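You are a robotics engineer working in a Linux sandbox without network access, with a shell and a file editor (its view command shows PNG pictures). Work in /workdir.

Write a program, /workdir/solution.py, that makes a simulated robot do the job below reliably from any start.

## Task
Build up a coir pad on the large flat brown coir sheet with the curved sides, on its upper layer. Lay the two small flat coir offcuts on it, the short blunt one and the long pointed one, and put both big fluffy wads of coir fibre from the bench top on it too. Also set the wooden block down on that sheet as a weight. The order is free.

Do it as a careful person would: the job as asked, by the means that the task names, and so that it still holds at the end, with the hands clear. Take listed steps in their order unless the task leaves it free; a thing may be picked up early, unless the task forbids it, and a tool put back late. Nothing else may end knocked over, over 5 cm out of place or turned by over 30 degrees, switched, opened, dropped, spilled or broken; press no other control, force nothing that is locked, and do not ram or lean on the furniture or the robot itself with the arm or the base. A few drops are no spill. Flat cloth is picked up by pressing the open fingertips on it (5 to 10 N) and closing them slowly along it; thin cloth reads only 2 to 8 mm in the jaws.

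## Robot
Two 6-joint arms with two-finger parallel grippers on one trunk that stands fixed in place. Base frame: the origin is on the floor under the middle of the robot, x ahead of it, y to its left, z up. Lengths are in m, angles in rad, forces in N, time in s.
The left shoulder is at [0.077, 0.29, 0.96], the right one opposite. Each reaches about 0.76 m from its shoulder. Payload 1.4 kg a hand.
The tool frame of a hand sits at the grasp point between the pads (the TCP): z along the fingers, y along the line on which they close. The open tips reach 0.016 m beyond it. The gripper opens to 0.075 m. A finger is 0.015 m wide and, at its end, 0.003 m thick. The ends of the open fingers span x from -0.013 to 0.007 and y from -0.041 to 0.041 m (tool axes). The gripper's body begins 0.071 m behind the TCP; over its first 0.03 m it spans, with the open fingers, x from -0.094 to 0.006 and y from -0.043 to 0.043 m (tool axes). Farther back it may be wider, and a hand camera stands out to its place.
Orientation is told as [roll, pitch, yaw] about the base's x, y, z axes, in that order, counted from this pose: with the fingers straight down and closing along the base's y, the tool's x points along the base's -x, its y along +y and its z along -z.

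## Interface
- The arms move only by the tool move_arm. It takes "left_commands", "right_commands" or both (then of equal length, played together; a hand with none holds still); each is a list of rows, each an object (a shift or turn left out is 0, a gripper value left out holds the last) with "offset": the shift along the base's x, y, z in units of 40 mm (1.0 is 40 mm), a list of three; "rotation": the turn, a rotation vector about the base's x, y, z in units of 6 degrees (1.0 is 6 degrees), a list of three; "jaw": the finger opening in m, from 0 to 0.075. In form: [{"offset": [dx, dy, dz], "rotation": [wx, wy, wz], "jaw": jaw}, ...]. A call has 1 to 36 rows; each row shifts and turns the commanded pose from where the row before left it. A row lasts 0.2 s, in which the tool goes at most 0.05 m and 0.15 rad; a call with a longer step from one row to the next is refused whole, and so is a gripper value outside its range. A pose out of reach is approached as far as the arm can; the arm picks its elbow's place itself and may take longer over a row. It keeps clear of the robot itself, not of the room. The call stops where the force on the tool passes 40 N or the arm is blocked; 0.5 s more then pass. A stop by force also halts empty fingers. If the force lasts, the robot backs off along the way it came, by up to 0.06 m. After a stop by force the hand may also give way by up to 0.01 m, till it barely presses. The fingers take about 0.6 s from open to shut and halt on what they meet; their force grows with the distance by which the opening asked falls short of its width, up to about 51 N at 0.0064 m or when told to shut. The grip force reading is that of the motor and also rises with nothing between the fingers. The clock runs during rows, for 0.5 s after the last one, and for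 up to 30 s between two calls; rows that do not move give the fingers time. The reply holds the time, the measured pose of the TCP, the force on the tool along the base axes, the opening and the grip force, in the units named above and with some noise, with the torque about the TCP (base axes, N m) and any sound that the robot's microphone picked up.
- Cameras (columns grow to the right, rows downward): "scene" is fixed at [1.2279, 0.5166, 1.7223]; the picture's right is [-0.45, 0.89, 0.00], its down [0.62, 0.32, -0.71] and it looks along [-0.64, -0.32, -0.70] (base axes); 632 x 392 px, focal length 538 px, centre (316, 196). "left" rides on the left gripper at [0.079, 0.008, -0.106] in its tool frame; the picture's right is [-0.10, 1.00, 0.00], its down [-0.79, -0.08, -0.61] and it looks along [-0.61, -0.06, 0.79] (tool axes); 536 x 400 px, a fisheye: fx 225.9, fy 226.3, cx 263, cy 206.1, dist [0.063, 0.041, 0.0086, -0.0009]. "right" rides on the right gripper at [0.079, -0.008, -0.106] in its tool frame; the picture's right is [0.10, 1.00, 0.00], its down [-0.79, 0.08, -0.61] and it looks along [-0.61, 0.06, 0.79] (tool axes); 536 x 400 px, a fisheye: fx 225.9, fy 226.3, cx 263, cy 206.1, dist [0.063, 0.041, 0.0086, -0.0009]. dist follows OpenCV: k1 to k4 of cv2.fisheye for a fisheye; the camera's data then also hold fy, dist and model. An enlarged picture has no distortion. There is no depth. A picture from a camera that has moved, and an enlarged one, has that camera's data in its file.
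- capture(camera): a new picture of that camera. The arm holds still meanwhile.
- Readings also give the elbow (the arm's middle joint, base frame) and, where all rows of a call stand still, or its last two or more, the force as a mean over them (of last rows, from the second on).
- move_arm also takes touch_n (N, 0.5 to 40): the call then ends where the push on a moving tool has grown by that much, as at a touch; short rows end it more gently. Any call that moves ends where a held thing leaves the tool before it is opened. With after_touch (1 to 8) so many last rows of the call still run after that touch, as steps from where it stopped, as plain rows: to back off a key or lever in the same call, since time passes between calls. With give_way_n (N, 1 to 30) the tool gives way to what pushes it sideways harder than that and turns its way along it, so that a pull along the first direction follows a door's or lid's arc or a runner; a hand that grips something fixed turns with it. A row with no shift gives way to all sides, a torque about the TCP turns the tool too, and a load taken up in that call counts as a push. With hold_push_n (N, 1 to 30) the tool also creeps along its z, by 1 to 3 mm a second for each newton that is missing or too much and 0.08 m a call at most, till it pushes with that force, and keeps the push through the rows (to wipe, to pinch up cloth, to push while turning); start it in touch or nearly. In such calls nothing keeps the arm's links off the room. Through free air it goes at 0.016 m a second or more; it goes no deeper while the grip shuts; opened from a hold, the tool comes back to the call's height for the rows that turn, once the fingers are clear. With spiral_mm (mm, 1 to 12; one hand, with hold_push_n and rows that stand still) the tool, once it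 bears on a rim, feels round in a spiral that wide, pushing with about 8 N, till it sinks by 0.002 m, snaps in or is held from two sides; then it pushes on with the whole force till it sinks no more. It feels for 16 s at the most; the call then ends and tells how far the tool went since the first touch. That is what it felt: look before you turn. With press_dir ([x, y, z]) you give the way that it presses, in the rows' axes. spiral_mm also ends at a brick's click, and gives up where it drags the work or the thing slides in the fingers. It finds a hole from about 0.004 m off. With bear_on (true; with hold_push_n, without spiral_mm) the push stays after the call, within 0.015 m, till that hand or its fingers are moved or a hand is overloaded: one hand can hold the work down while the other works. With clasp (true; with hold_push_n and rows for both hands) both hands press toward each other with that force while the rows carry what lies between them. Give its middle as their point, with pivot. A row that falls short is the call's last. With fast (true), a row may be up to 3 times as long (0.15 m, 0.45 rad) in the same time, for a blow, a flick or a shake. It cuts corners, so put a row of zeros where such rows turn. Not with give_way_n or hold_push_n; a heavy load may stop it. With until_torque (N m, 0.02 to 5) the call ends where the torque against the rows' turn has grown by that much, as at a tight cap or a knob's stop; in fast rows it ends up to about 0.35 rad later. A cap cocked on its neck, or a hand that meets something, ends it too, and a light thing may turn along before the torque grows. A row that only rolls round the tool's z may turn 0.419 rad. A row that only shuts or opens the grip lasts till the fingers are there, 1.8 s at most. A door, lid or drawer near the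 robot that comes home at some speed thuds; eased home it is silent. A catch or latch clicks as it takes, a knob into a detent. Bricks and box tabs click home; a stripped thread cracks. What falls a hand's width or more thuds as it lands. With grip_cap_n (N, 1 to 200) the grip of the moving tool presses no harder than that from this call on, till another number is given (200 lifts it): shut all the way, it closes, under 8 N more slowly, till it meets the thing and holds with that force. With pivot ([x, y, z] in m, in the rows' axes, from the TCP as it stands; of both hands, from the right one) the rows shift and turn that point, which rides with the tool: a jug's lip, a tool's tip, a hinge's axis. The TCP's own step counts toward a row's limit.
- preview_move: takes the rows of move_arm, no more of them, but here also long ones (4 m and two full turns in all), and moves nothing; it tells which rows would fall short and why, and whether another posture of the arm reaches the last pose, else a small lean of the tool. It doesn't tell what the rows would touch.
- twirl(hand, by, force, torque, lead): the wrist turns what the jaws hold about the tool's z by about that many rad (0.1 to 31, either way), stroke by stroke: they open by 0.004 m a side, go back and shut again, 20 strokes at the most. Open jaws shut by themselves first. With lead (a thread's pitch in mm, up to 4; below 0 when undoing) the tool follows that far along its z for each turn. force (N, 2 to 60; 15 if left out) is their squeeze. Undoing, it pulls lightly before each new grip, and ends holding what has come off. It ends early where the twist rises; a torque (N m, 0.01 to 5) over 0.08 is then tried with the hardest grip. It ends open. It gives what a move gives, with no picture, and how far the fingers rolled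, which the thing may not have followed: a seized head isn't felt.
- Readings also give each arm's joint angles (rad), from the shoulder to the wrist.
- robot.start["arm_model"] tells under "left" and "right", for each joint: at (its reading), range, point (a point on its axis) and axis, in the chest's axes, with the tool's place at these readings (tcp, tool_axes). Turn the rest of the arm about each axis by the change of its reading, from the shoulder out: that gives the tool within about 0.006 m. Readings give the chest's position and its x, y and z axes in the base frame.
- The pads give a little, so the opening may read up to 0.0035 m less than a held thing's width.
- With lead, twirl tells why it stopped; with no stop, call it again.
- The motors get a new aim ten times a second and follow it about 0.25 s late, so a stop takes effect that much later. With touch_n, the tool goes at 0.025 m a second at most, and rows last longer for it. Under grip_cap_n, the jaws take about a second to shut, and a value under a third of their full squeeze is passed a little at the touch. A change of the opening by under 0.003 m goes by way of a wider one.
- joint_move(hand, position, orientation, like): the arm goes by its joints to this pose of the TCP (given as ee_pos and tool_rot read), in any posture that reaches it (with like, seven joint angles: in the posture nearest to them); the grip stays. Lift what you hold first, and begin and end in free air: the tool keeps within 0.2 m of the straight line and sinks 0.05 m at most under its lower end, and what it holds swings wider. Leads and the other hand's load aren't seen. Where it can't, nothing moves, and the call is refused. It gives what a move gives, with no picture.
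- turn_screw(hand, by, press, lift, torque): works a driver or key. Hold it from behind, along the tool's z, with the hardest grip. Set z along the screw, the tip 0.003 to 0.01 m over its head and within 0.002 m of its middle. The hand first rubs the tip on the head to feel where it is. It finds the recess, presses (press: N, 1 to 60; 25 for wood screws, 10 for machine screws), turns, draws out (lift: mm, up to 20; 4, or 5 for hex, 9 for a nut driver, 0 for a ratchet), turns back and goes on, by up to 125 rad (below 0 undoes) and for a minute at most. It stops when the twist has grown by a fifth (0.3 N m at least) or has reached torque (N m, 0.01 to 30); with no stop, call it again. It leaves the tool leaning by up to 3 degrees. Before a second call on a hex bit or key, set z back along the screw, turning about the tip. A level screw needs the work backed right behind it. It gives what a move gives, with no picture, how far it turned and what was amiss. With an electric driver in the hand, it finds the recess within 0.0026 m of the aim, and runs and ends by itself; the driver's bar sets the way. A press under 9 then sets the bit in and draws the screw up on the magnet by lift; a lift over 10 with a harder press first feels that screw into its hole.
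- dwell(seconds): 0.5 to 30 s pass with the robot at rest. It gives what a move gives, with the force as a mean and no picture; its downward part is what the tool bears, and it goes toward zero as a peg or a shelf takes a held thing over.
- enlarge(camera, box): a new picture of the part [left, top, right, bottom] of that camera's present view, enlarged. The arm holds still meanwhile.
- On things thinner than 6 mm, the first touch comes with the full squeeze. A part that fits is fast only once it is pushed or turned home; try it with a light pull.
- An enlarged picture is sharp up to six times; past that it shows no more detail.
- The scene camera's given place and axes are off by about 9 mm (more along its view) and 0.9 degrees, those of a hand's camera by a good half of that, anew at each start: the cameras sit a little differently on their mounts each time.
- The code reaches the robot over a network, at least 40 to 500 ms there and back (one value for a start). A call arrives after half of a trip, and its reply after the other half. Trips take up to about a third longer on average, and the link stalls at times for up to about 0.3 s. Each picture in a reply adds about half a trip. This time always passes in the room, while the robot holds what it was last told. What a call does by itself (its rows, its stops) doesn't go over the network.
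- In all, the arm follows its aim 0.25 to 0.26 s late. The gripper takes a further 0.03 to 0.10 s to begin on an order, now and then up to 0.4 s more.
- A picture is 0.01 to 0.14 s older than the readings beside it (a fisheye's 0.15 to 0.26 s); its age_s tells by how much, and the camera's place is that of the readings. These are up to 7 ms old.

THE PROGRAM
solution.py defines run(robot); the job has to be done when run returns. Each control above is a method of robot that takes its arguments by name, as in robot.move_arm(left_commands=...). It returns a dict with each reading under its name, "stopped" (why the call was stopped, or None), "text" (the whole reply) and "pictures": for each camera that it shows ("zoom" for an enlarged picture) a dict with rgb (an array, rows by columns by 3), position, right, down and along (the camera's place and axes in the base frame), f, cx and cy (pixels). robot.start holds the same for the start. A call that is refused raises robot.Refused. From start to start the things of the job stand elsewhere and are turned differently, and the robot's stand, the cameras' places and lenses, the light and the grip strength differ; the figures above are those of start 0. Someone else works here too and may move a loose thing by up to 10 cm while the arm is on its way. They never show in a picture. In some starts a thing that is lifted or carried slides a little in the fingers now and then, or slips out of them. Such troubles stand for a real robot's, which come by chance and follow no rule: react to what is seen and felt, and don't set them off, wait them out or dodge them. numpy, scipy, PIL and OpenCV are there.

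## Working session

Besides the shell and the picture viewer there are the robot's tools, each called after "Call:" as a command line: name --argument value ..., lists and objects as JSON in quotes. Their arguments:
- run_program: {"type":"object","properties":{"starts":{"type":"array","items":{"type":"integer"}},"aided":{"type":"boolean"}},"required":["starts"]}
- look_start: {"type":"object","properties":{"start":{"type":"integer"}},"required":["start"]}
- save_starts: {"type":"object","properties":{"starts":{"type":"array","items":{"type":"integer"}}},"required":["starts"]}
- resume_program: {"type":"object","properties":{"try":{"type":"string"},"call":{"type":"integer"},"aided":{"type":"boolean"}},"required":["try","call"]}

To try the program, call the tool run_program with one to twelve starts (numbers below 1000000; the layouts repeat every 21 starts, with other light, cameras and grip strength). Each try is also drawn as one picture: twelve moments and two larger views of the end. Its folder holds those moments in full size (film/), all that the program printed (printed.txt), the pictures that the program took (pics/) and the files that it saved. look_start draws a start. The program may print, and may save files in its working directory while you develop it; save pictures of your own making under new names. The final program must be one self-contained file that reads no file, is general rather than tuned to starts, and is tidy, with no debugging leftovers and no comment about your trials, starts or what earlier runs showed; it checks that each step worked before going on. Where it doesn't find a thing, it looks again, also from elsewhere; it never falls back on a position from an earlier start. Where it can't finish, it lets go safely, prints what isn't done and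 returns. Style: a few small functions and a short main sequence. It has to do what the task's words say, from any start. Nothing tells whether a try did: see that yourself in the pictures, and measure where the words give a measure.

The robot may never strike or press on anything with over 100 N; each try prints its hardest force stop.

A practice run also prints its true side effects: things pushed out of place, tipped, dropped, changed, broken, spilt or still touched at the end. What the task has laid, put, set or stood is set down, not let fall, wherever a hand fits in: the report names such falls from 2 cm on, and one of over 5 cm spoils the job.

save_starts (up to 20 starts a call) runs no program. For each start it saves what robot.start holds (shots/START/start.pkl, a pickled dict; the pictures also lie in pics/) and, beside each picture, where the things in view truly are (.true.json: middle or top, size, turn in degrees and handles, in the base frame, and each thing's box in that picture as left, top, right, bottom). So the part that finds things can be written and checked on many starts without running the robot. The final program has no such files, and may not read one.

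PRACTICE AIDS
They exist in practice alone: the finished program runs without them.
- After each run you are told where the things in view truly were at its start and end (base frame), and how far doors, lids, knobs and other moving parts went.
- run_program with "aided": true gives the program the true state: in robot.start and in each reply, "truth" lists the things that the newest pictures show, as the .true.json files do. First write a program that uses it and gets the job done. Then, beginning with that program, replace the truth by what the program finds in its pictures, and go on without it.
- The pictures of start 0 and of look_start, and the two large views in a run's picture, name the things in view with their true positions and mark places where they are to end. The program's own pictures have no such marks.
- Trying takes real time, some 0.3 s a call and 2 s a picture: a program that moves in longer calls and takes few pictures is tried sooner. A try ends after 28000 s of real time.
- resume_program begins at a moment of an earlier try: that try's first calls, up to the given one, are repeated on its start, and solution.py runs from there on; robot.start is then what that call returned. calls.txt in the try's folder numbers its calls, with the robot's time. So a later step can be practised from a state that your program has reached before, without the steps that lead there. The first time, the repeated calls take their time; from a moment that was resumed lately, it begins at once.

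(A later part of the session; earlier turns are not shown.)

```bash
cd /workdir && ls && cat build.sh && wc -l src/*.py && cat src/a_arm.py
```

```text
__pycache__
build.sh
dev
pics
runs
shots
solution.py
src
start0
view
#!/bin/bash
# build.sh final | build.sh dbg [extra file]
cd /workdir; cat src/[a-z]_*.py > solution.py
[ "$1" = dbg ] && cat src/dbg.py $2 >> solution.py
python -m py_compile solution.py
  236 src/a_arm.py
  156 src/b_cam.py
  132 src/c_find.py
  142 src/d_offcut.py
   49 src/dbg.py
  155 src/e_wad.py
   46 src/f_main.py
  916 total
"""Build up a coir pad: two offcuts, two wads and a wooden block go on the large sheet."""
import itertools
from collections import namedtuple

import cv2
import numpy as np
from scipy import ndimage, optimize
from scipy.spatial.transform import Rotation as Rot

BENCH = 0.75    # height of the bench top
TIP = 0.016     # reach of the fingertips beyond the TCP
OPEN = 0.075    # widest opening of the fingers
CLEAR = 0.11    # height at which an empty hand passes over everything
UP = np.array([0.0, 0.0, 1.0])
FINGERTIP = np.array([0.002, 0.0015, 0.016])    # in tool axes, from the finger's pad
FINGER = np.array([[0.005, -0.002, 0.018], [0.005, 0.005, 0.018], [-0.008, 0.048, -0.05],
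                   [-0.02, 0.05, -0.07], [-0.05, -0.003, -0.06], [-0.03, -0.003, -0.05]])
HAND = np.array([[0, 0.04, 0.012, 0.004], [-0.008, 0.04, -0.01, 0.008], [-0.02, 0.04, -0.035, 0.012],
                 [0, -0.04, 0.012, 0.004], [-0.008, -0.04, -0.01, 0.008], [-0.02, -0.04, -0.035, 0.012],
                 [0.079, 0, -0.106, 0.035]])    # balls round the open fingers and the camera
SHEET = np.array([[-189, 65], [-187, -35], [-119, -35], [-78, -70], [-40, -92], [60, -106], [140, -104],
                  [207, -97], [214, 83], [141, 92], [60, 95], [-68, 92], [-103, 73], [-152, 62]]) / 1000
BLOCK = np.array([0.11, 0.058, 0.04])
CORNERS = np.array([[-0.5, 0.5], [-0.5, -0.5], [0.5, -0.5], [0.5, 0.5]])

Pose = namedtuple("Pose", "xy angle")    # a place on the bench and a heading in degrees
Patch = namedtuple("Patch", "xy angle points")    # a pose with the points of a shape in its own axes

# Where things are to end, and where to look for them, in the sheet's axes.
POINTED_GOAL = Pose([-0.005, -0.06], -15)
BLUNT_GOAL = Pose([-0.14, 0.013], 90)
NEAR_WAD_GOAL = Pose([-0.075, 0.02], 90)
FAR_WAD_GOAL = Pose([0.11, 0.005], -80)
BLOCK_GOAL = Pose([0.012, 0.025], -80)
OFFCUT_SPOTS = [[-0.07, -0.19], [-0.12, -0.12], [0.05, -0.25], [-0.08, -0.3], [0.1, -0.12]]
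WAD_SPOTS = [[0.05, 0.2], [0.0, 0.04], [-0.04, 0.28], [0.15, 0.1], [0.15, 0.3]]
BLOCK_SPOTS = [[0.08, 0.38], [-0.05, 0.45], [0.2, 0.3], [0.15, 0.52], [0.05, 0.2]]


class Failed(Exception):
    """A step did not work."""


# ---------------------------------------------------------------- geometry

def turned(xy, angle):
    c, s = np.cos(np.radians(angle)), np.sin(np.radians(angle))
    return np.asarray(xy, float) @ np.array([[c, s], [-s, c]])


def heading(xy):
    return np.degrees(np.arctan2(xy[1], xy[0]))


def wrap(angle, period=360):
    return (angle + period / 2) % period - period / 2


def world(pose, xy):
    return pose.xy + turned(xy, pose.angle)


def local(pose, xy):
    return turned(xy - pose.xy, -pose.angle)


def on(pose, inner):
    return Pose(world(pose, inner.xy), pose.angle + inner.angle)


def above(xy, height):
    return np.array([xy[0], xy[1], BENCH + height])


def attitude(yaw, pitch=0, roll=0):
    """Turn of a hand from fingers down; pitch swings the fingers ahead, roll to the left."""
    return Rot.from_euler("ZXY", [yaw, roll, -pitch], degrees=True)


def tool_axes(rot):
    return rot.as_matrix() * [-1, 1, -1]


# ---------------------------------------------------------------- arms

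class Arm:
    """One arm with its camera. Poses are corrected for the tilt of the wrist."""

    def __init__(self, robot, side):
        self.robot, self.side, self.reading = robot, side, robot.start
        self.sign = 1 if side == "left" else -1
        self.shoulder = np.array([0.06, 0.3 * self.sign, 0.96])
        self.sag = np.zeros(3)      # true tilt less read tilt, about the arm's own axes
        self.mount = np.zeros(3)    # shift of the camera on its mount, in tool axes
        self.lift = 0.0             # true height less read height
        self.load = None            # least opening of the fingers while they hold a thing

    def read(self, name):
        return np.array(self.reading[f"{self.side}_{name}"], float)

    def bearing(self, point):
        return heading(point[:2] - self.shoulder[:2])

    def tilt(self, pos):
        return Rot.from_rotvec(attitude(self.bearing(pos)).apply(self.sag))

    @property
    def pos(self):
        return self.read("ee_pos") + UP * self.lift

    @property
    def rot(self):
        return self.tilt(self.pos) * Rot.from_euler("xyz", self.read("tool_rot"))

    @property
    def gap(self):
        return float(self.read("finger_gap"))

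    def reaches(self, pos, rot):
        """Whether a pose is within the arm's length and its wrist's range, and clear of the trunk."""
        x, _, z = tool_axes(self.tilt(pos).inv() * rot).T
        camera = pos + 0.079 * x - 0.106 * z
        wrist = pos - 0.0442 * x - 0.1664 * z - self.shoulder
        out = np.append(wrist[:2] / np.linalg.norm(wrist[:2]), 0)
        lean = np.arctan2(z @ out, -z[2])
        ahead, rise = wrist @ out - 0.02 - 0.074 * np.sin(lean), wrist[2] + 0.074 * np.cos(lean)
        span = np.hypot(ahead, rise)
        if not 0.12 < span < 0.502 or camera[0] < 0.195 and camera[2] < 1.0:
            return False
        forearm = np.arctan2(rise, ahead) - np.arccos((span**2 - 0.00604) / (0.5046 * span))
        front = out * np.cos(lean) + UP * np.sin(lean)
        spin = np.arctan2(np.cross(front, x) @ z, -front @ x)
        return abs(1.33 - lean + forearm) < 1.48 and abs(spin) < 1.97

    def leans(self, point, rot, most):
        """An attitude leaning ever farther out from the shoulder."""
        axis = np.append(turned([0, -1], self.bearing(point)), 0)
        return (Rot.from_rotvec(axis * lean, degrees=True) * rot for lean in range(0, most + 1, 3))

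    def eased(self, pos, rot):
        return next((lean for lean in self.leans(pos, rot, 21) if self.reaches(pos, lean)), rot)

    def play(self, rows, **options):
        self.reading = self.robot.move_arm(**{f"{self.side}_commands": rows}, **options)

    def check(self):
        stopped = self.reading["stopped"]
        if self.load and self.gap < self.load:
            self.load = None
            raise Failed("it is not in the fingers")
        if stopped and "left the tool" not in stopped:
            raise Failed(stopped)

    def move(self, pos, rot, jaw=None, within=0.004, step=0.03):
        """Go straight to a pose, and make up for what the soft joints leave."""
        for _ in range(4):
            start, end = (r.as_euler("ZXY") for r in (self.rot, rot))
            shift = pos - self.pos
            count = max(np.linalg.norm(shift) / step, np.abs(end - start).sum() / 0.13)
            count = int(np.ceil(count + 1e-6))
            path = Rot.from_euler("ZXY", np.linspace(start, end, count + 1))
            path = Rot.concatenate([path[0]] + [self.eased(self.pos + shift * n / count, path[n])
                                                for n in range(1, count)] + [rot])
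            turns = (path[1:] * path[:-1].inv()).as_rotvec(degrees=True)
            grip = {} if jaw is None else {"jaw": jaw}
            self.play([{"offset": (shift / count / 0.04).tolist(), "rotation": (turn / 6).tolist(),
                        **grip} for turn in turns[:36]])
            self.check()
            if np.linalg.norm(pos - self.pos) < within and (rot * self.rot.inv()).magnitude() < 0.06:
                return
        if np.linalg.norm(pos - self.pos) > within + 0.02:
            raise Failed(f"the {self.side} hand did not get to its place")

    def via(self, pos, rot, **options):
        self.move(pos, self.eased(pos, rot), within=0.02, **options)

    def rise(self, height, **options):
        if self.pos[2] < BENCH + height - 0.01:
            self.via(above(self.pos, height), self.rot, **options)

    def travel(self, pos, rot, **options):
        """Go to a pose by a way that passes over everything on the bench."""
        self.rise(CLEAR)
        if pos[2] < BENCH + CLEAR - 0.02:
            self.via(above(pos, CLEAR), rot, jaw=options.get("jaw"))
        self.move(pos, rot, **options)

    def park(self):
        self.travel(np.array([0.28, 0.4 * self.sign, 0.97]), attitude(0), within=0.03)

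    def press(self, force, rows):
        self.play(rows, hold_push_n=force, press_dir=[0, 0, -1])

    def stroke(self, force, gap):
        """Move the fingertips slowly to an opening while they press down."""
        for _ in range(3):
            if self.gap > gap + 0.005:
                self.press(force, jaw_rows(self.gap, gap, int((self.gap - gap) / 0.0028)))

    def grip(self, force, least):
        self.play([{"jaw": 0}] * 3, grip_cap_n=force)
        self.load = least
        self.check()

    def release(self, opening=OPEN):
        self.load = None
        self.play(jaw_rows(self.gap, max(opening, self.gap), 8), grip_cap_n=200)

    def leaning(self, point, yaw, back=0.0):
        """The most upright reachable pose that points at a place from some way back."""
        for rot in self.leans(point, attitude(yaw), 60):
            pos = point + rot.apply(UP) * back
            if self.reaches(pos, rot):
                return pos, rot
        raise Failed(f"out of the {self.side} arm's reach")

    def picture(self):
        """A picture from this hand, with the camera's corrected place."""
        self.reading = self.robot.dwell(seconds=0.5)
        pic = dict(self.robot.capture(camera=self.side)["pictures"][self.side])
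        tilt, axes = self.tilt(self.pos), tool_axes(self.rot)
        pic["position"] = self.pos + tilt.apply(pic["position"] - self.read("ee_pos")) + axes @ self.mount
        for key in ("right", "down", "along"):
            pic[key] = tilt.apply(pic[key])
        pic["hand"] = self.pos, axes, self.gap
        return pic

    def look(self, xy, yaw, back):
        self.travel(*self.leaning(above(xy, 0), yaw, back), jaw=OPEN, within=0.02)
        return self.picture()


def jaw_rows(start, end, count):
    return [{"jaw": float(gap)} for gap in np.clip(np.linspace(start, end, count + 1)[1:], 0, OPEN)]
```

```bash
cd /workdir && cat src/b_cam.py src/c_find.py
```

```text
# ---------------------------------------------------------------- cameras

def camera_axes(pic):
    return np.array([pic["right"], pic["down"], pic["along"]], float)


def project(pic, points):
    """Pixels (column, row) at which a camera sees points of the base frame."""
    x, y, z = np.moveaxis((points - np.array(pic["position"])) @ camera_axes(pic).T, -1, 0)
    if pic.get("model") == "fisheye":
        radius = np.hypot(x, y) + 1e-9
        angle = np.arctan2(radius, z)
        scale = angle * np.polyval([*pic["dist"][::-1], 1], angle**2) / radius
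    else:
        scale = 1 / np.maximum(z, 1e-6)
    return np.stack([pic["cx"] + pic["f"] * scale * x,
                     pic["cy"] + pic.get("fy", pic["f"]) * scale * y], -1) - 0.5


def finger_points(pic, side, points):
    """Points of one finger, given in tool axes from its pad, in the base frame."""
    pos, axes, gap = pic["hand"]
    return pos + (np.add(points, [0, gap / 2, 0]) * [1, side, 1]) @ axes.T


def clear_pixels(pic):
    """Mask of the pixels that show the room rather than the hand or the rim of the lens."""
    clear = np.ones(pic["rgb"].shape[:2], np.uint8)
    if "hand" in pic:
        rows, cols = np.indices(clear.shape)
        clear[np.hypot(cols - pic["cx"], rows - pic["cy"]) > 1.2 * pic["f"]] = 0
        for side in (-1, 1):
            outline = project(pic, finger_points(pic, side, FINGER)).astype(np.int32)
            cv2.fillConvexPoly(clear, cv2.convexHull(outline), 0)
            clear[outline[-1, 1]:] = 0
    return clear


class View:
    """A picture redrawn from straight above, for a level plane at some height over the bench."""

    def __init__(self, pic, centre, half, cell=0.002, height=0.0):
        self.pic, self.cell, self.height = pic, cell, height
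        self.origin = np.asarray(centre[:2]) - half
        size = int(2 * half / cell) + 1
        self.xy = self.origin + cell * np.moveaxis(np.indices((size, size)), 0, -1)
        pixels = project(pic, np.dstack([self.xy, np.full((size, size), BENCH + height)]))
        pixels = np.clip(pixels, -9, 9999).astype(np.float32)
        clear = clear_pixels(pic)
        self.seen = cv2.remap(clear, pixels, None, cv2.INTER_NEAREST) > 0
        colours = pic["rgb"][clear > 0]
        pale = colours.min(1)
        white = np.median(colours[pale >= np.percentile(pale, 88)], 0)
        self.rgb = cv2.remap((pic["rgb"] / white).astype(np.float32), pixels, None,
                             cv2.INTER_LINEAR, borderMode=cv2.BORDER_REPLICATE)
        self.red, self.green, self.blue = np.moveaxis(self.rgb, -1, 0)
        self.warmth = (self.red - self.blue) / (self.red + self.blue + 0.05)
        self.brown = np.clip((self.warmth - 0.17) / 0.1, -1, 1) * self.seen
        self.bare = self.seen & (self.warmth < 0.17) & (self.blue > 0.35)

    def cells(self, xy):
        return ((xy - self.origin) / self.cell)[..., ::-1]

    def inside(self, outline):
        mask = np.zeros(self.seen.shape, np.uint8)
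        return cv2.fillPoly(mask, [np.round(self.cells(outline)).astype(np.int32)], 1) > 0

    def sample(self, values, xy):
        return ndimage.map_coordinates(values, ((xy - self.origin) / self.cell).T, order=1)

    def grown(self, mask, length):
        """A mask widened by a length, or narrowed if that is negative."""
        if length < 0:
            return ~self.grown(~mask, -length)
        return cv2.distanceTransform((~mask).astype(np.uint8), cv2.DIST_L2, 5) * self.cell <= length

    def patches(self, mask, least, most):
        """The connected parts of a mask whose area lies in a range."""
        parts, _ = ndimage.label(mask)
        areas = np.bincount(parts.ravel()) * self.cell**2
        return [parts == n for n, area in enumerate(areas) if n and least < area < most]

    def smooth(self, values, length):
        """Local mean over what is in sight."""
        blur = lambda a: cv2.GaussianBlur(a.astype(np.float32), (0, 0), length / self.cell)
        return blur(values * self.seen) / (blur(self.seen) + 1e-3)


def fingertip_pixels(pics):
    """The two fingertips: the topmost points of what stays dark in all the pictures."""
    light = np.max([pic["rgb"][..., 0] / np.percentile(pic["rgb"][..., 0], 90) for pic in pics], 0)
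    dark = ndimage.binary_opening(ndimage.gaussian_filter(light, 0.7) < 0.58, np.ones((3, 2)))
    tips = []
    for side in (-1, 1):
        col, row = project(pics[0], finger_points(pics[0], side, FINGERTIP)).astype(int)
        parts, _ = ndimage.label(dark[row - 30:row + 45, col - 35:col + 35])
        finger = np.bincount(parts[-1], minlength=2)[1:].argmax() + 1
        rows, cols = np.nonzero(parts == finger)
        if not len(rows) or rows[0] == 0:
            raise Failed("the fingertips are not to be seen")
        tips.append([col - 35 + cols[rows <= rows[0] + 2].mean(), row - 30 + rows[0]])
    return np.array(tips)


def mount_error(pics):
    """How far a hand's camera sits from its given place, judged by the fingertips."""
    pic, seen = pics[0], fingertip_pixels(pics)
    tips = np.array([finger_points(pic, side, FINGERTIP) for side in (-1, 1)])

    def misfit(shift):
        return np.append(project(pic, tips - pic["hand"][1] @ shift) - seen, shift / 0.003)

    return optimize.least_squares(misfit, np.zeros(3), x_scale=0.003).x


def grain_matches(pics, centre):
    """Places in the sheet's grain that two pictures both show, as each of them sees them."""
    sift, places, marks = cv2.SIFT_create(contrastThreshold=0.006), [], []
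    for pic in pics:
        view = View(pic, centre, 0.22, 0.001)
        grey = np.clip(128 * view.green / (view.smooth(view.green, 0.01) + 0.01), 0, 255)
        coir = ndimage.binary_erosion(view.seen & (view.warmth > 0.2) & (view.red > 0.5), iterations=3)
        points, found = sift.detectAndCompute(grey.astype(np.uint8), coir.astype(np.uint8))
        if len(points) < 30:
            raise Failed("the sheet's grain is not to be seen")
        places.append(view.origin + view.cell * np.array([p.pt[::-1] for p in points]))
        marks.append(found)
    pairs = np.array([(places[0][a.queryIdx], places[1][a.trainIdx])
                      for a, b in cv2.BFMatcher().knnMatch(*marks, 2) if a.distance < 0.8 * b.distance])
    if len(pairs) >= 25:
        pairs = pairs[cv2.findHomography(pairs[:, 0], pairs[:, 1], cv2.RANSAC, 0.0012)[1].ravel() > 0]
    if len(pairs) < 25:
        raise Failed("the pictures of the sheet do not match")
    return pairs[:, 0], pairs[:, 1]


def wrist_error(pics, centre):
    """The turn of the hand about its TCP that makes two pictures of the sheet agree."""
    places = grain_matches(pics, centre)

    def landing(pic, seen, turn, shift):
        pos, turn = pic["hand"][0], Rot.from_rotvec(turn)
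        eye = pos + shift + turn.apply(pic["position"] - pos)
        rays = turn.apply(np.insert(seen, 2, BENCH, 1) - pic["position"])
        return eye[:2] + rays[:, :2] * (BENCH - eye[2]) / rays[:, 2:]

    def misfit(x):
        turn, play, shift, lift = x[:3] * 0.1, x[3:6] * 0.01, x[6:9] * 0.002, UP * x[9] * 0.005
        first = landing(pics[0], places[0], turn - play, lift - shift)
        second = landing(pics[1], places[1], turn + play, lift + shift)
        size = np.linalg.det(np.cov(first.T) @ np.linalg.inv(np.cov(places[0].T))) ** 0.25
        return np.append((first - second) / (0.0005 * size), x)

    return optimize.least_squares(misfit, np.zeros(10)).x[:3] * 0.1


# ---------------------------------------------------------------- finding things

def best_match(view, score, outline, band):
    """The pose at which an outline has most score inside and least around it, and by how much."""
    half = int((np.linalg.norm(outline, axis=1).max() + band) / view.cell) + 1
    best = -np.inf, None
    for angle in range(-180, 180, 6):
        shape = np.zeros((2 * half + 1, 2 * half + 1), np.uint8)
        corners = np.round(turned(outline, angle)[:, ::-1] / view.cell + half).astype(np.int32)
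        shape = cv2.fillPoly(shape, [corners], 1) > 0
        ring = view.grown(shape, band) & ~shape
        fit = cv2.filter2D(score.astype(np.float32), -1, shape / shape.sum() - ring / ring.sum(),
                           borderType=cv2.BORDER_CONSTANT)
        if fit.max() > best[0]:
            best = fit.max(), Pose(view.xy.reshape(-1, 2)[fit.argmax()], angle)
    return best


def fit_edges(view, outline_of, start, steps):
    """The parameters that lay an anticlockwise outline on the edges of something brown."""
    def misfit(x, brown, width):
        corners = outline_of(start + x * steps)
        sides = np.roll(corners, -1, 0) - corners
        lengths = np.linalg.norm(sides, axis=1) + 1e-9
        points = corners + np.linspace(0.05, 0.95, 10)[:, None, None] * sides
        inward = turned(sides, 90) / lengths[:, None] * width
        inner, outer = (view.sample(brown, (points + way).reshape(-1, 2)) for way in (inward, -inward))
        return np.average((outer - inner).reshape(10, -1).mean(0), weights=lengths)

    x = np.zeros(len(start))
    for width in (0.006, 0.002):
        brown = cv2.GaussianBlur(view.brown, (0, 0), width / view.cell)
        simplex = x + np.vstack([0 * x, np.eye(len(x))]) * width / 0.006
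        x = optimize.minimize(misfit, x, (brown, width), "Nelder-Mead",
                              options={"initial_simplex": simplex, "xatol": 0.02}).x
    return start + x * steps


def find_sheet(pic, near, half):
    """The sheet's pose (headed to its broad end) and the scale at which it appears, or None."""
    view = View(pic, near, half, 0.005)
    quality, pose = best_match(view, view.brown, SHEET, 0.015)
    if quality < 1.0:
        return None
    x = fit_edges(View(pic, pose.xy, 0.28), lambda x: world(Pose(x[:2], x[2]), SHEET * x[3]),
                  np.array([*pose.xy, pose.angle, 1]), [0.006, 0.006, 3, 0.03])
    return Pose(x[:2], x[2]), x[3]


def patch_of(points):
    centre = points.mean(0)
    pose = Pose(centre, wrap(heading(np.linalg.eigh(np.cov(points.T))[1][:, 1]), 180))
    return Patch(*pose, local(pose, points))


def reversed_patch(patch):
    return Patch(patch.xy, wrap(patch.angle + 180), -patch.points)


def find_offcuts(pic, near, half, sheet):
    """Narrow coir-coloured strips on the bare bench, each headed to its broader end."""
    view = View(pic, near, half, 0.001 if half < 0.2 else 0.002)
    bench = np.zeros_like(view.seen)
    for mask in view.patches(view.grown(view.grown(view.bare, -0.002), 0.002), 0.001, np.inf):
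        bench |= mask & (np.percentile(view.blue[mask], 75) > 0.7)
    enclosed = view.grown(view.grown(bench, 0.03), -0.029) & ~view.inside(world(sheet, SHEET))
    coir = view.seen & enclosed & (view.smooth(view.warmth, 0.001) > 0.21) & (view.red > 0.3)
    strips = []
    for mask in view.patches(view.grown(view.grown(coir, -0.003), 0.003), 0.0008, 0.005):
        strip = patch_of(view.xy[mask])
        length, width = np.ptp(strip.points, axis=0)
        hue = np.median((view.red - view.green)[mask] / ((view.red - view.blue)[mask] + 1e-6))
        ring = view.grown(mask, 0.012) & ~view.grown(mask, 0.005)
        if (0.3 < hue < 0.62 and np.median(view.warmth[mask]) > 0.26 and 0.018 < width < 0.05
                and length > 0.04 and bench[ring].mean() > 0.55 and view.seen[ring].mean() > 0.93):
            strips.append(strip if np.mean(strip.points[:, 0]**3) < 0 else reversed_patch(strip))
    return strips


def fluffy(view):
    """Mask of loose fibre: dark brown, and grainy in every direction."""
    down, across = np.gradient(cv2.GaussianBlur(np.log(view.red + 0.08), (0, 0), 0.7))
    a, b, c = (view.smooth(v, 0.006) for v in (down * down, across * across, down * across))
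    grain = np.sqrt(np.maximum((a + b) / 2 - np.hypot((a - b) / 2, c), 0))
    grain /= view.smooth(view.red, 0.006) + 0.2
    warm = view.seen & (view.smooth(view.warmth, 0.003) > 0.25)
    strongest = view.smooth(grain * warm, 0.025)[view.grown(view.seen, -0.02)].max(initial=0)
    fibre = ndimage.binary_fill_holes(warm & (grain > np.clip(0.33 * strongest, 0.016, 0.028)))
    return view.grown(view.grown(fibre, -0.02), 0.02)


def silhouette(view, block):
    """The outline that the block casts on the plane of a view."""
    eye = np.array(view.pic["position"])
    foot, drop = world(block, CORNERS * BLOCK[:2]) - eye[:2], eye[2] - BENCH
    corners = np.vstack([eye[:2] + foot * (drop - view.height) / (drop - z) for z in (0, BLOCK[2])])
    return corners[cv2.convexHull(corners.astype(np.float32), returnPoints=False).ravel()]


def find_wads(pic, near, half, sheet, blocks):
    """The big wads in a picture; two that touch are told apart."""
    view = View(pic, near, half, 0.002, 0.02)
    fibre, wads = fluffy(view), []
    for block in blocks:
        fibre = view.grown(view.grown(fibre & ~view.inside(silhouette(view, block)), -0.02), 0.02)
    for mask in view.patches(fibre, 0.006, 0.04):
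        points, ring = view.xy[mask], view.grown(mask, 0.035) & ~view.grown(mask, 0.01) & view.seen
        if (view.bare | view.inside(world(sheet, SHEET)))[ring].sum() <= 0.45 * ring.sum():
            continue
        if len(points) * view.cell**2 < 0.022:
            wads.append(patch_of(points))
            continue
        along = patch_of(points).points[:, 0]
        counts, cuts = np.histogram(along, 12, tuple(np.percentile(along, [30, 70])))
        beyond = along > cuts[counts.argmin()]
        wads += [patch_of(points[beyond]), patch_of(points[~beyond])]
    return wads


def find_block(pic, near, half, sheet):
    """The pose of the wooden block beside the sheet, in a list that is empty if it isn't there."""
    view = View(pic, near, half, 0.002, BLOCK[2] / 2)
    other = fluffy(view) | view.inside(world(sheet, SHEET)) | (view.warmth > 0.6)
    score = np.where(view.bare, view.brown, np.maximum(view.brown, 0) * ~other)
    quality, pose = best_match(view, score, CORNERS * (BLOCK[:2] + 0.006), 0.02)
    if quality < 1.25:
        return []
    x = fit_edges(view, lambda x: silhouette(view, Pose(x[:2], x[2])),
                  np.array([*pose.xy, pose.angle]), [0.005, 0.005, 5])
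    return [Pose(x[:2], x[2])]
```

```bash
cd /workdir && cat src/d_offcut.py src/e_wad.py src/f_main.py src/dbg.py dev/skip.py
```

```text
# ---------------------------------------------------------------- getting one's bearings

def first_sight(robot, arm):
    """The rough pose of the sheet, from the fixed camera or else from a hand's."""
    middle = np.array([0.45, 0.0])
    found = find_sheet(robot.capture(camera="scene")["pictures"]["scene"], middle, 0.5)
    for y in (0.0, -0.15, 0.1, -0.3):
        found = found or find_sheet(arm.look(middle + [0, y], -90 * arm.sign, 0.26), middle, 0.5)
    if found is None:
        raise Failed("the large sheet is not to be seen")
    return found[0]


def calibrate(arm, sheet):
    """Measure the errors of a hand's camera and wrist, from two pictures of the sheet."""
    for aside, back in ((0.04, 0.16), (0.06, 0.14), (0.02, 0.19)):
        pics = [arm.look(sheet.xy + [x, aside * arm.sign], -90 * arm.sign, back) for x in (-0.07, 0.08)]
        try:
            shift = mount_error(pics)
            for pic in pics:
                pic["position"] += pic["hand"][1] @ shift
            turn = wrist_error(pics, sheet.xy)
        except Failed:
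            continue
        if np.linalg.norm(shift) < 0.016 and np.linalg.norm(turn) < 0.22:
            arm.mount, arm.sag = shift, attitude(-arm.bearing(sheet.xy)).apply(turn)
            return


def view_sheet(arm, sheet):
    """Look at the whole sheet. Its known size also tells the hand's true height."""
    for aside, back in ((0.0, 0.22), (0.04, 0.26), (-0.04, 0.26)):
        pic = arm.look(sheet.xy + [0, aside], -90 * arm.sign, back)
        found = find_sheet(pic, sheet.xy, 0.4)
        if found and abs(found[1] - 1) < 0.07:
            (xy, angle), scale = found
            eye = pic["position"]
            lift = (eye[2] - BENCH) * (1 / scale - 1)
            arm.lift += lift
            return Pose(eye[:2] + (xy - eye[:2]) / scale, angle), dict(pic, position=eye + UP * lift)
    raise Failed("the large sheet is not to be seen")


def search(arm, sheet, spots, find):
    """Look at one spot after another, in the sheet's axes, till something is found."""
    for spot in world(sheet, spots):
        found = find(arm.look(spot, -90 * arm.sign, 0.24), spot, 0.3)
        if found:
            return found
    raise Failed("it is not to be seen")


def home_in(arm, thing, find, yaw_of, back):
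    """Look at a thing from straight over it, and follow it if it has moved."""
    for extra in (0, 0, 0.08, 0, 0, 0.12, 0, 0):
        yaw = yaw_of(thing)
        found = find(arm.look(thing.xy, yaw, back + extra), thing.xy, 0.18 + extra)
        if found:
            last, thing = thing, min(found, key=lambda t: np.linalg.norm(t.xy - thing.xy))
            if not extra and np.linalg.norm(thing.xy - last.xy) < 0.025 and abs(wrap(yaw_of(thing) - yaw)) < 30:
                return thing
    raise Failed("lost from sight")


# ---------------------------------------------------------------- offcuts

def is_pointed(strip):
    return np.ptp(strip.points[:, 0]) > 0.092


def pinch_line(strip):
    """The stretch of a strip's midline on which the fingertips go."""
    along, across = strip.points.T
    middle = max(along.max() - 0.047, (along.max() + along.min()) / 2)
    reach = min(0.03, 0.35 * np.ptp(along))
    ends = world(strip, [[x, across[abs(along - x) < 0.006].mean()] for x in (middle - reach, middle + reach)])
    return Pose(ends.mean(0), heading(ends[1] - ends[0]))


def easiest_turn(arm, poses, turns):
    """Of some turns of the hand against a thing, the one that twists the wrist least."""
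    return min(turns, key=lambda turn: max(abs(wrap(p.angle + turn - arm.bearing(p.xy))) for p in poses))


def level_fingertips(arm, force):
    """Roll the pressing hand till the load passes from one fingertip to the other; settle between."""
    yaw = arm.rot.as_euler("ZXY", degrees=True)[0]
    axis = attitude(yaw).apply([1, 0, 0])
    roll = lambda: arm.rot.as_euler("ZXY", degrees=True)[1]
    rolls, moments = [], []
    for _ in range(12):
        arm.press(force, [{"rotation": (-axis * 0.1).tolist()}] * 2)
        rolls.append(roll())
        moments.append(axis @ arm.read("moment"))
        if len(rolls) > 2 and min(moments[-2:]) > min(moments) + 0.8 * force * arm.gap:
            break
    else:
        raise Failed("the fingertips did not both come to bear")
    middle = (min(moments) + max(moments)) / 2
    n = np.flatnonzero(np.array(moments[:-1]) < middle)[-1]
    level = np.interp(middle, moments[n:n + 2], rolls[n:n + 2])
    for _ in range(3):
        arm.press(force, [{"rotation": (axis * (level - roll()) / 6).tolist()}, {}])


def pinch(arm, xy, yaw, opening):
    """Press both fingertips on a strip and close them slowly, so that it rises in a loop."""
    rot = attitude(yaw, roll=3)
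    xy = xy - turned([0.007, 0], yaw)               # the fingertips bear on their far corners
    xy = xy - turned([0.003, 0], arm.bearing(xy))    # a pressing hand creeps outward
    arm.move(above(xy, 0.06), rot, jaw=opening, within=0.02)
    arm.move(above(xy, TIP + 0.014), rot, within=0.002)
    arm.press(6, [{}] * 10)
    level_fingertips(arm, 6)
    arm.press(3, [{}] * 5)
    arm.stroke(3, 0.03)
    arm.stroke(3, 0)
    arm.grip(200, 0.0008)


def lay_offcut(arm, job, pointed):
    def find(pic, near, half):
        return [strip for strip in find_offcuts(pic, near, half, sheet) if is_pointed(strip) == pointed]

    def turn(*poses):
        return easiest_turn(arm, poses + (goal,) * pointed, (90, -90))

    sheet = job.sheet
    goal = on(sheet, POINTED_GOAL if pointed else BLUNT_GOAL)
    strip = min(search(arm, sheet, OFFCUT_SPOTS, find), key=lambda s: abs(np.ptp(s.points[:, 1]) - 0.03))
    strip = home_in(arm, strip, find, lambda s: wrap(s.angle + turn(s)), 0.085)
    line = pinch_line(strip)
    pinch(arm, line.xy, wrap(line.angle + turn(strip)), min(OPEN, np.ptp(strip.points[:, 0]) - 0.008))
    height, lead = (0.08, 0.02) if pointed else (0.055, 0.0)
    pos, rot = arm.leaning(above(goal.xy, 0.03), wrap(goal.angle + turn(strip if pointed else goal)))
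    arm.rise(height, step=0.015)
    arm.via(above(world(goal, [-lead, 0]), height), rot, step=0.02)
    arm.move(pos, rot, step=0.012)
    arm.release(0.04)
    arm.rise(0.07, step=0.015)


# ---------------------------------------------------------------- wads

def clear_of(blocks, pos, rot):
    """Whether the open fingers and the camera of a hand keep off the block."""
    points = pos + HAND[:, :3] @ tool_axes(rot).T
    for block in blocks:
        inside = np.column_stack([local(block, points[:, :2]), points[:, 2] - BENCH - BLOCK[2] / 2])
        if (np.linalg.norm(np.maximum(abs(inside) - BLOCK / 2, 0), axis=1) < HAND[:, 3]).any():
            return False
    return True


def rim_grip(arm, wad, way, side, blocks):
    """A pose with one finger on the wad and the other down beside its rim, or None."""
    along, across = turned(wad.points, -way).T
    xy = world(wad, turned([np.percentile(along[abs(across) < 0.015], 98) - 0.032, 0], way))
    tilts = itertools.product(range(-8, 41, 4), (12, 17, 22, 27, 32))
    for pitch, roll in sorted(tilts, key=lambda tilt: np.hypot(tilt[0] - 20, 2 * (tilt[1] - 22))):
        rot = attitude(wad.angle + way + 90 * side, pitch, roll * side)
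        pos = above(xy, OPEN / 2 * np.sin(np.radians(roll))) + rot.apply(UP) * TIP
        if arm.reaches(pos, rot) and clear_of(blocks, pos, rot):
            return pos, rot
    return None


def wad_plans(arm, wad, goal, way, blocks):
    """Pairs of poses in which to take a wad and to set it down, the best first."""
    if abs(wrap(wad.angle - goal.angle)) > 90:
        wad = reversed_patch(wad)
    inward = -turned([1, 0], arm.bearing(goal.xy))
    changes = sorted(itertools.product((0, 0.012, 0.024), range(-30, 31, 10)),
                     key=lambda change: 1000 * change[0] + abs(change[1]))
    for detour, side in itertools.product((0, 30, -30, 180, 60, -60, 90, -90), (-1, 1)):
        take = rim_grip(arm, wad, way + detour, side, blocks)
        for (shift, turn), flip in itertools.product(changes, (0, 180)) if take else ():
            laid = Patch(goal.xy + inward * shift, goal.angle + turn + flip, wad.points)
            put = rim_grip(arm, laid, way + detour, side, blocks)
            if put:
                yield take, put
                break


def take_wad(arm, pos, rot):
    arm.travel(pos + UP * 0.034, rot, jaw=OPEN)
    arm.press(8, [{}] * 20)
    arm.press(WPUSH[0], [{}] * 4)
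    arm.stroke(WPUSH[0], 0.01)
    arm.grip(18, 0.0015)
WPUSH=[4]


def shake_off(arm, pos, rot):
    """Let go of a wad, and feel from a little higher up whether it still clings to the fingers."""
    for sideways in (0.02, 0.05, 0.08):
        arm.release()
        away = rot.apply(UP) * [1, 1, 0]
        arm.via(pos + away / np.linalg.norm(away) * sideways + UP * 0.045, rot, step=0.012)
        arm.play([{"jaw": 0}] * 3, grip_cap_n=18)
        if arm.gap < 0.0015:
            return
        arm.move(pos, rot, step=0.012, within=0.01)
    raise Failed("it clings to the fingers")


def put_wad(arm, job, goal, way):
    def find(pic, near, half):
        return [wad for wad in find_wads(pic, near, half, job.sheet, job.blocks)
                if all(np.linalg.norm(wad.xy - other.xy) > 0.05 for other in job.wads)]

    goal = on(job.sheet, goal)
    wad = min(search(arm, job.sheet, WAD_SPOTS, find), key=lambda w: local(job.sheet, w.xy)[0])
    wad = home_in(arm, wad, find, lambda w: -60, 0.2)
    plans = list(itertools.islice(wad_plans(arm, wad, goal, way, job.blocks), job.tries // 2 + 1))
    if not plans:
        raise Failed("it is out of reach")
    take, (pos, rot) = plans[-1]
    take_wad(arm, *take)
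    arm.rise(0.1, step=0.015)
    arm.via(above(pos, 0.1), rot, step=0.02)
    arm.move(pos + UP * 0.006, rot, step=0.012, within=0.006)
    shake_off(arm, pos + UP * 0.006, rot)
    laid = [w for w in find(arm.look(goal.xy, -90, 0.22), goal.xy, 0.25) if np.linalg.norm(w.xy - goal.xy) < 0.045]
    if not laid:
        raise Failed("it does not lie on the sheet")
    job.wads += laid


# ---------------------------------------------------------------- the block

def block_grip(arm, block, along, pitch, most_roll):
    """A pose with the fingers on the long sides of the block, or None."""
    for roll in sorted(range(-most_roll, most_roll + 1, 4), key=abs):
        rot = attitude(block.angle, pitch, roll)
        pos = above(world(block, [along, 0]), 0.012 + OPEN / 2 * abs(np.sin(np.radians(roll))))
        pos += rot.apply(UP) * TIP * [0, 0, 1]
        if arm.reaches(pos, rot) and arm.reaches(pos + UP * 0.045, rot):
            return pos, rot
    return None


def block_plan(arm, block, goals):
    """Poses in which to take the block and to set it down level, or None."""
    for goal, most_roll, along in itertools.product(goals, (0, 12), (-0.005, -0.018, -0.03)):
        for pitch, flip in itertools.product((24, 16, 32, 8, 0, 40), (0, 180)):
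            take = block_grip(arm, Pose(block.xy, block.angle + flip), along, pitch, most_roll)
            put = take and block_grip(arm, goal, along, pitch, most_roll)
            if put:
                return take, put
    return None


def draw_closer(arm, block):
    """Slide the block toward the shoulder, with the shut fingertips on its top."""
    inward = -turned([1, 0], arm.bearing(block.xy))
    end = max(world(block, [[-0.025, 0], [0.025, 0]]), key=lambda xy: xy @ inward)
    pos, rot = arm.leaning(above(end + inward * 0.005, BLOCK[2] - 0.01), arm.bearing(end), TIP)
    arm.travel(pos + UP * 0.025, rot, jaw=0)
    arm.press(4, [{}] * 10)
    arm.press(4, [{"offset": [*(inward / 10), 0]}] * 20)
    arm.rise(CLEAR)


def set_block(arm, job):
    def find(pic, near, half):
        return find_block(pic, near, half, job.sheet)

    goals = [on(job.sheet, BLOCK_GOAL)]
    block = search(arm, job.sheet, BLOCK_SPOTS, find)[0]
    for _ in range(3):
        block = home_in(arm, block, find, lambda b: arm.bearing(b.xy) - 60, 0.17)
        plan = block_plan(arm, block, goals)
        if plan:
            break
        draw_closer(arm, block)
    else:
        raise Failed("it is out of reach")
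    (pos, rot), put = plan
    arm.travel(pos + UP * 0.045, rot, jaw=OPEN, within=0.003)
    arm.picture()
    arm.move(pos, rot, step=0.01, within=0.005)
    arm.grip(200, BLOCK[1] - 0.008)
    arm.picture()
    height = pos[2] - BENCH + 0.035
    arm.rise(height, step=0.012)
    pos, rot = put
    arm.move(above(pos[:2] + turned([-0.1, 0], goals[0].angle), height), rot, step=0.02, within=0.02)
    arm.move(above(pos, height), rot, step=0.02)
    arm.move(pos + UP * 0.012, rot, step=0.01)
    arm.press(2, [{}] * 10)
    arm.picture()
    arm.release()
    arm.rise(CLEAR, step=0.015)
    arm.look(goals[0].xy, -90, 0.22)


# ---------------------------------------------------------------- the job

class Job:
    """What is known of the bench, and what could not be done."""

    def __init__(self):
        self.sheet, self.blocks, self.wads = None, [], []
        self.tries, self.undone = 0, []

    def attempt(self, name, arm, step, *details):
        for self.tries in range(TRIES):
            try:
                return step(arm, self, *details)
            except Failed as trouble:
                reason = trouble
                let_go(arm)
        self.undone.append(f"{name}: {reason}")
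TRIES = 6


def let_go(arm):
    """Set down whatever the hand holds where it is, and get clear."""
    if arm.load:
        arm.press(2, [{}] * 30)
    arm.release()
    arm.rise(CLEAR)


def run(robot):
    left, right, job = Arm(robot, "left"), Arm(robot, "right"), Job()
    left.park()
    rough = first_sight(robot, right)
    calibrate(right, rough)
    job.sheet, _ = view_sheet(right, rough)
    job.attempt("pointed offcut", right, lay_offcut, True)
    job.attempt("blunt offcut", right, lay_offcut, False)
    right.park()
    calibrate(left, rough)
    job.sheet, _ = view_sheet(left, rough)
    job.blocks = search(left, job.sheet, BLOCK_SPOTS, lambda *view: find_block(*view, job.sheet))
    job.attempt("first wad", left, put_wad, NEAR_WAD_GOAL, 0)
    job.attempt("second wad", left, put_wad, FAR_WAD_GOAL, -90)
    job.attempt("block", left, set_block)
    left.park()
    for line in job.undone:
        print("Not done:", line)


# ---- development only
import pickle, sys, time
np.set_printoptions(precision=4, suppress=True, linewidth=200)
_LOG = open("log.txt", "w"); TRUTH = {}; _N = [0]
def log(*a): print(*a, file=_LOG, flush=True)
def res(*a): print(*a, file=open("res.txt", "a")); log("##", *a)
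def mm(v): return ",".join("%d" % round(x * 1000) for x in np.ravel(v))
def note(r):
    t = r.get("truth")
    if t: TRUTH["now"] = t["things"] if isinstance(t, dict) else t
def thing(n): return [o for o in TRUTH.get("now", []) if n in o["name"]]
_play = Arm.play
def _play2(self, rows, **k):
    _play(self, rows, **k); r = self.reading; note(r); h = self.side
    who = "<".join(sys._getframe(i).f_code.co_name for i in (1, 2, 3))
    log(h[0], who, len(rows), "t", r["time_s"], mm(self.pos), np.round(self.rot.as_euler("ZXY", degrees=True), 1), "F", r[h + "_wrist_force"], "M", r[h + "_moment"], "g", r[h + "_finger_gap"], r[h + "_grasp_force"], (r["stopped"] or "")[:90], "REACH" if "out of reach" in r["text"] else "")
Arm.play = _play2
_picture = Arm.picture
def _picture2(self):
    p = _picture(self); _N[0] += 1
    who = "<".join(sys._getframe(i).f_code.co_name for i in (1, 2, 3))
    q = dict(p); q["rgb"] = cv2.imencode(".png", p["rgb"])[1]; q["truth"] = TRUTH.get("now"); q["who"] = who; q["side"] = self.side
    pickle.dump(q, open("p%03d.pkl" % _N[0], "wb")); log("picture", _N[0], who)
    return p
Arm.picture = _picture2
def state():
    if not thing("ply"): return ""
    P = np.array([o for o in thing("ply") if "coir" in o["name"]][0]["centre"]); s = "ply " + mm(P[:2])
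    for n in ("pointed", "narrow", "wad", "block"):
        for o in thing(n): s += " | %s %s" % (n[:3], mm(np.array(o["centre"]) - P)) + (" y%d t%s" % (o["yaw"], o.get("tilt")) if n == "block" else "") + (" %.2f" % o["lies_open"] if n[0] in "pn" else "")
    return s
_Finit = Failed.__init__
def _Finit2(self, *a): _Finit(self, *a); res("   FAILED p%d" % _N[0], "<".join(sys._getframe(i).f_code.co_name for i in (1, 2, 3, 4)), str(a[0])[:100])
Failed.__init__ = _Finit2
_attempt = Job.attempt; SKIP = []
def _attempt2(self, name, arm, *a):
    if any(k in name for k in SKIP): return
    r = _attempt(self, name, arm, *a); res(name, "tries", self.tries + 1, "t", arm.reading["time_s"], "p%d" % _N[0], state()); return r
Job.attempt = _attempt2
_grip = Arm.grip
def _grip2(self, *a): _grip(self, *a); res("   grip", self.gap, mm(self.pos), np.round(self.rot.as_euler("ZXY", degrees=True)))
Arm.grip = _grip2
_release = Arm.release
def _release2(self, *a):
    if self.load: res("   release", self.gap, mm(self.pos), np.round(self.rot.as_euler("ZXY", degrees=True)))
    _release(self, *a)
Arm.release = _release2
SKIP+=["offcut"]
```

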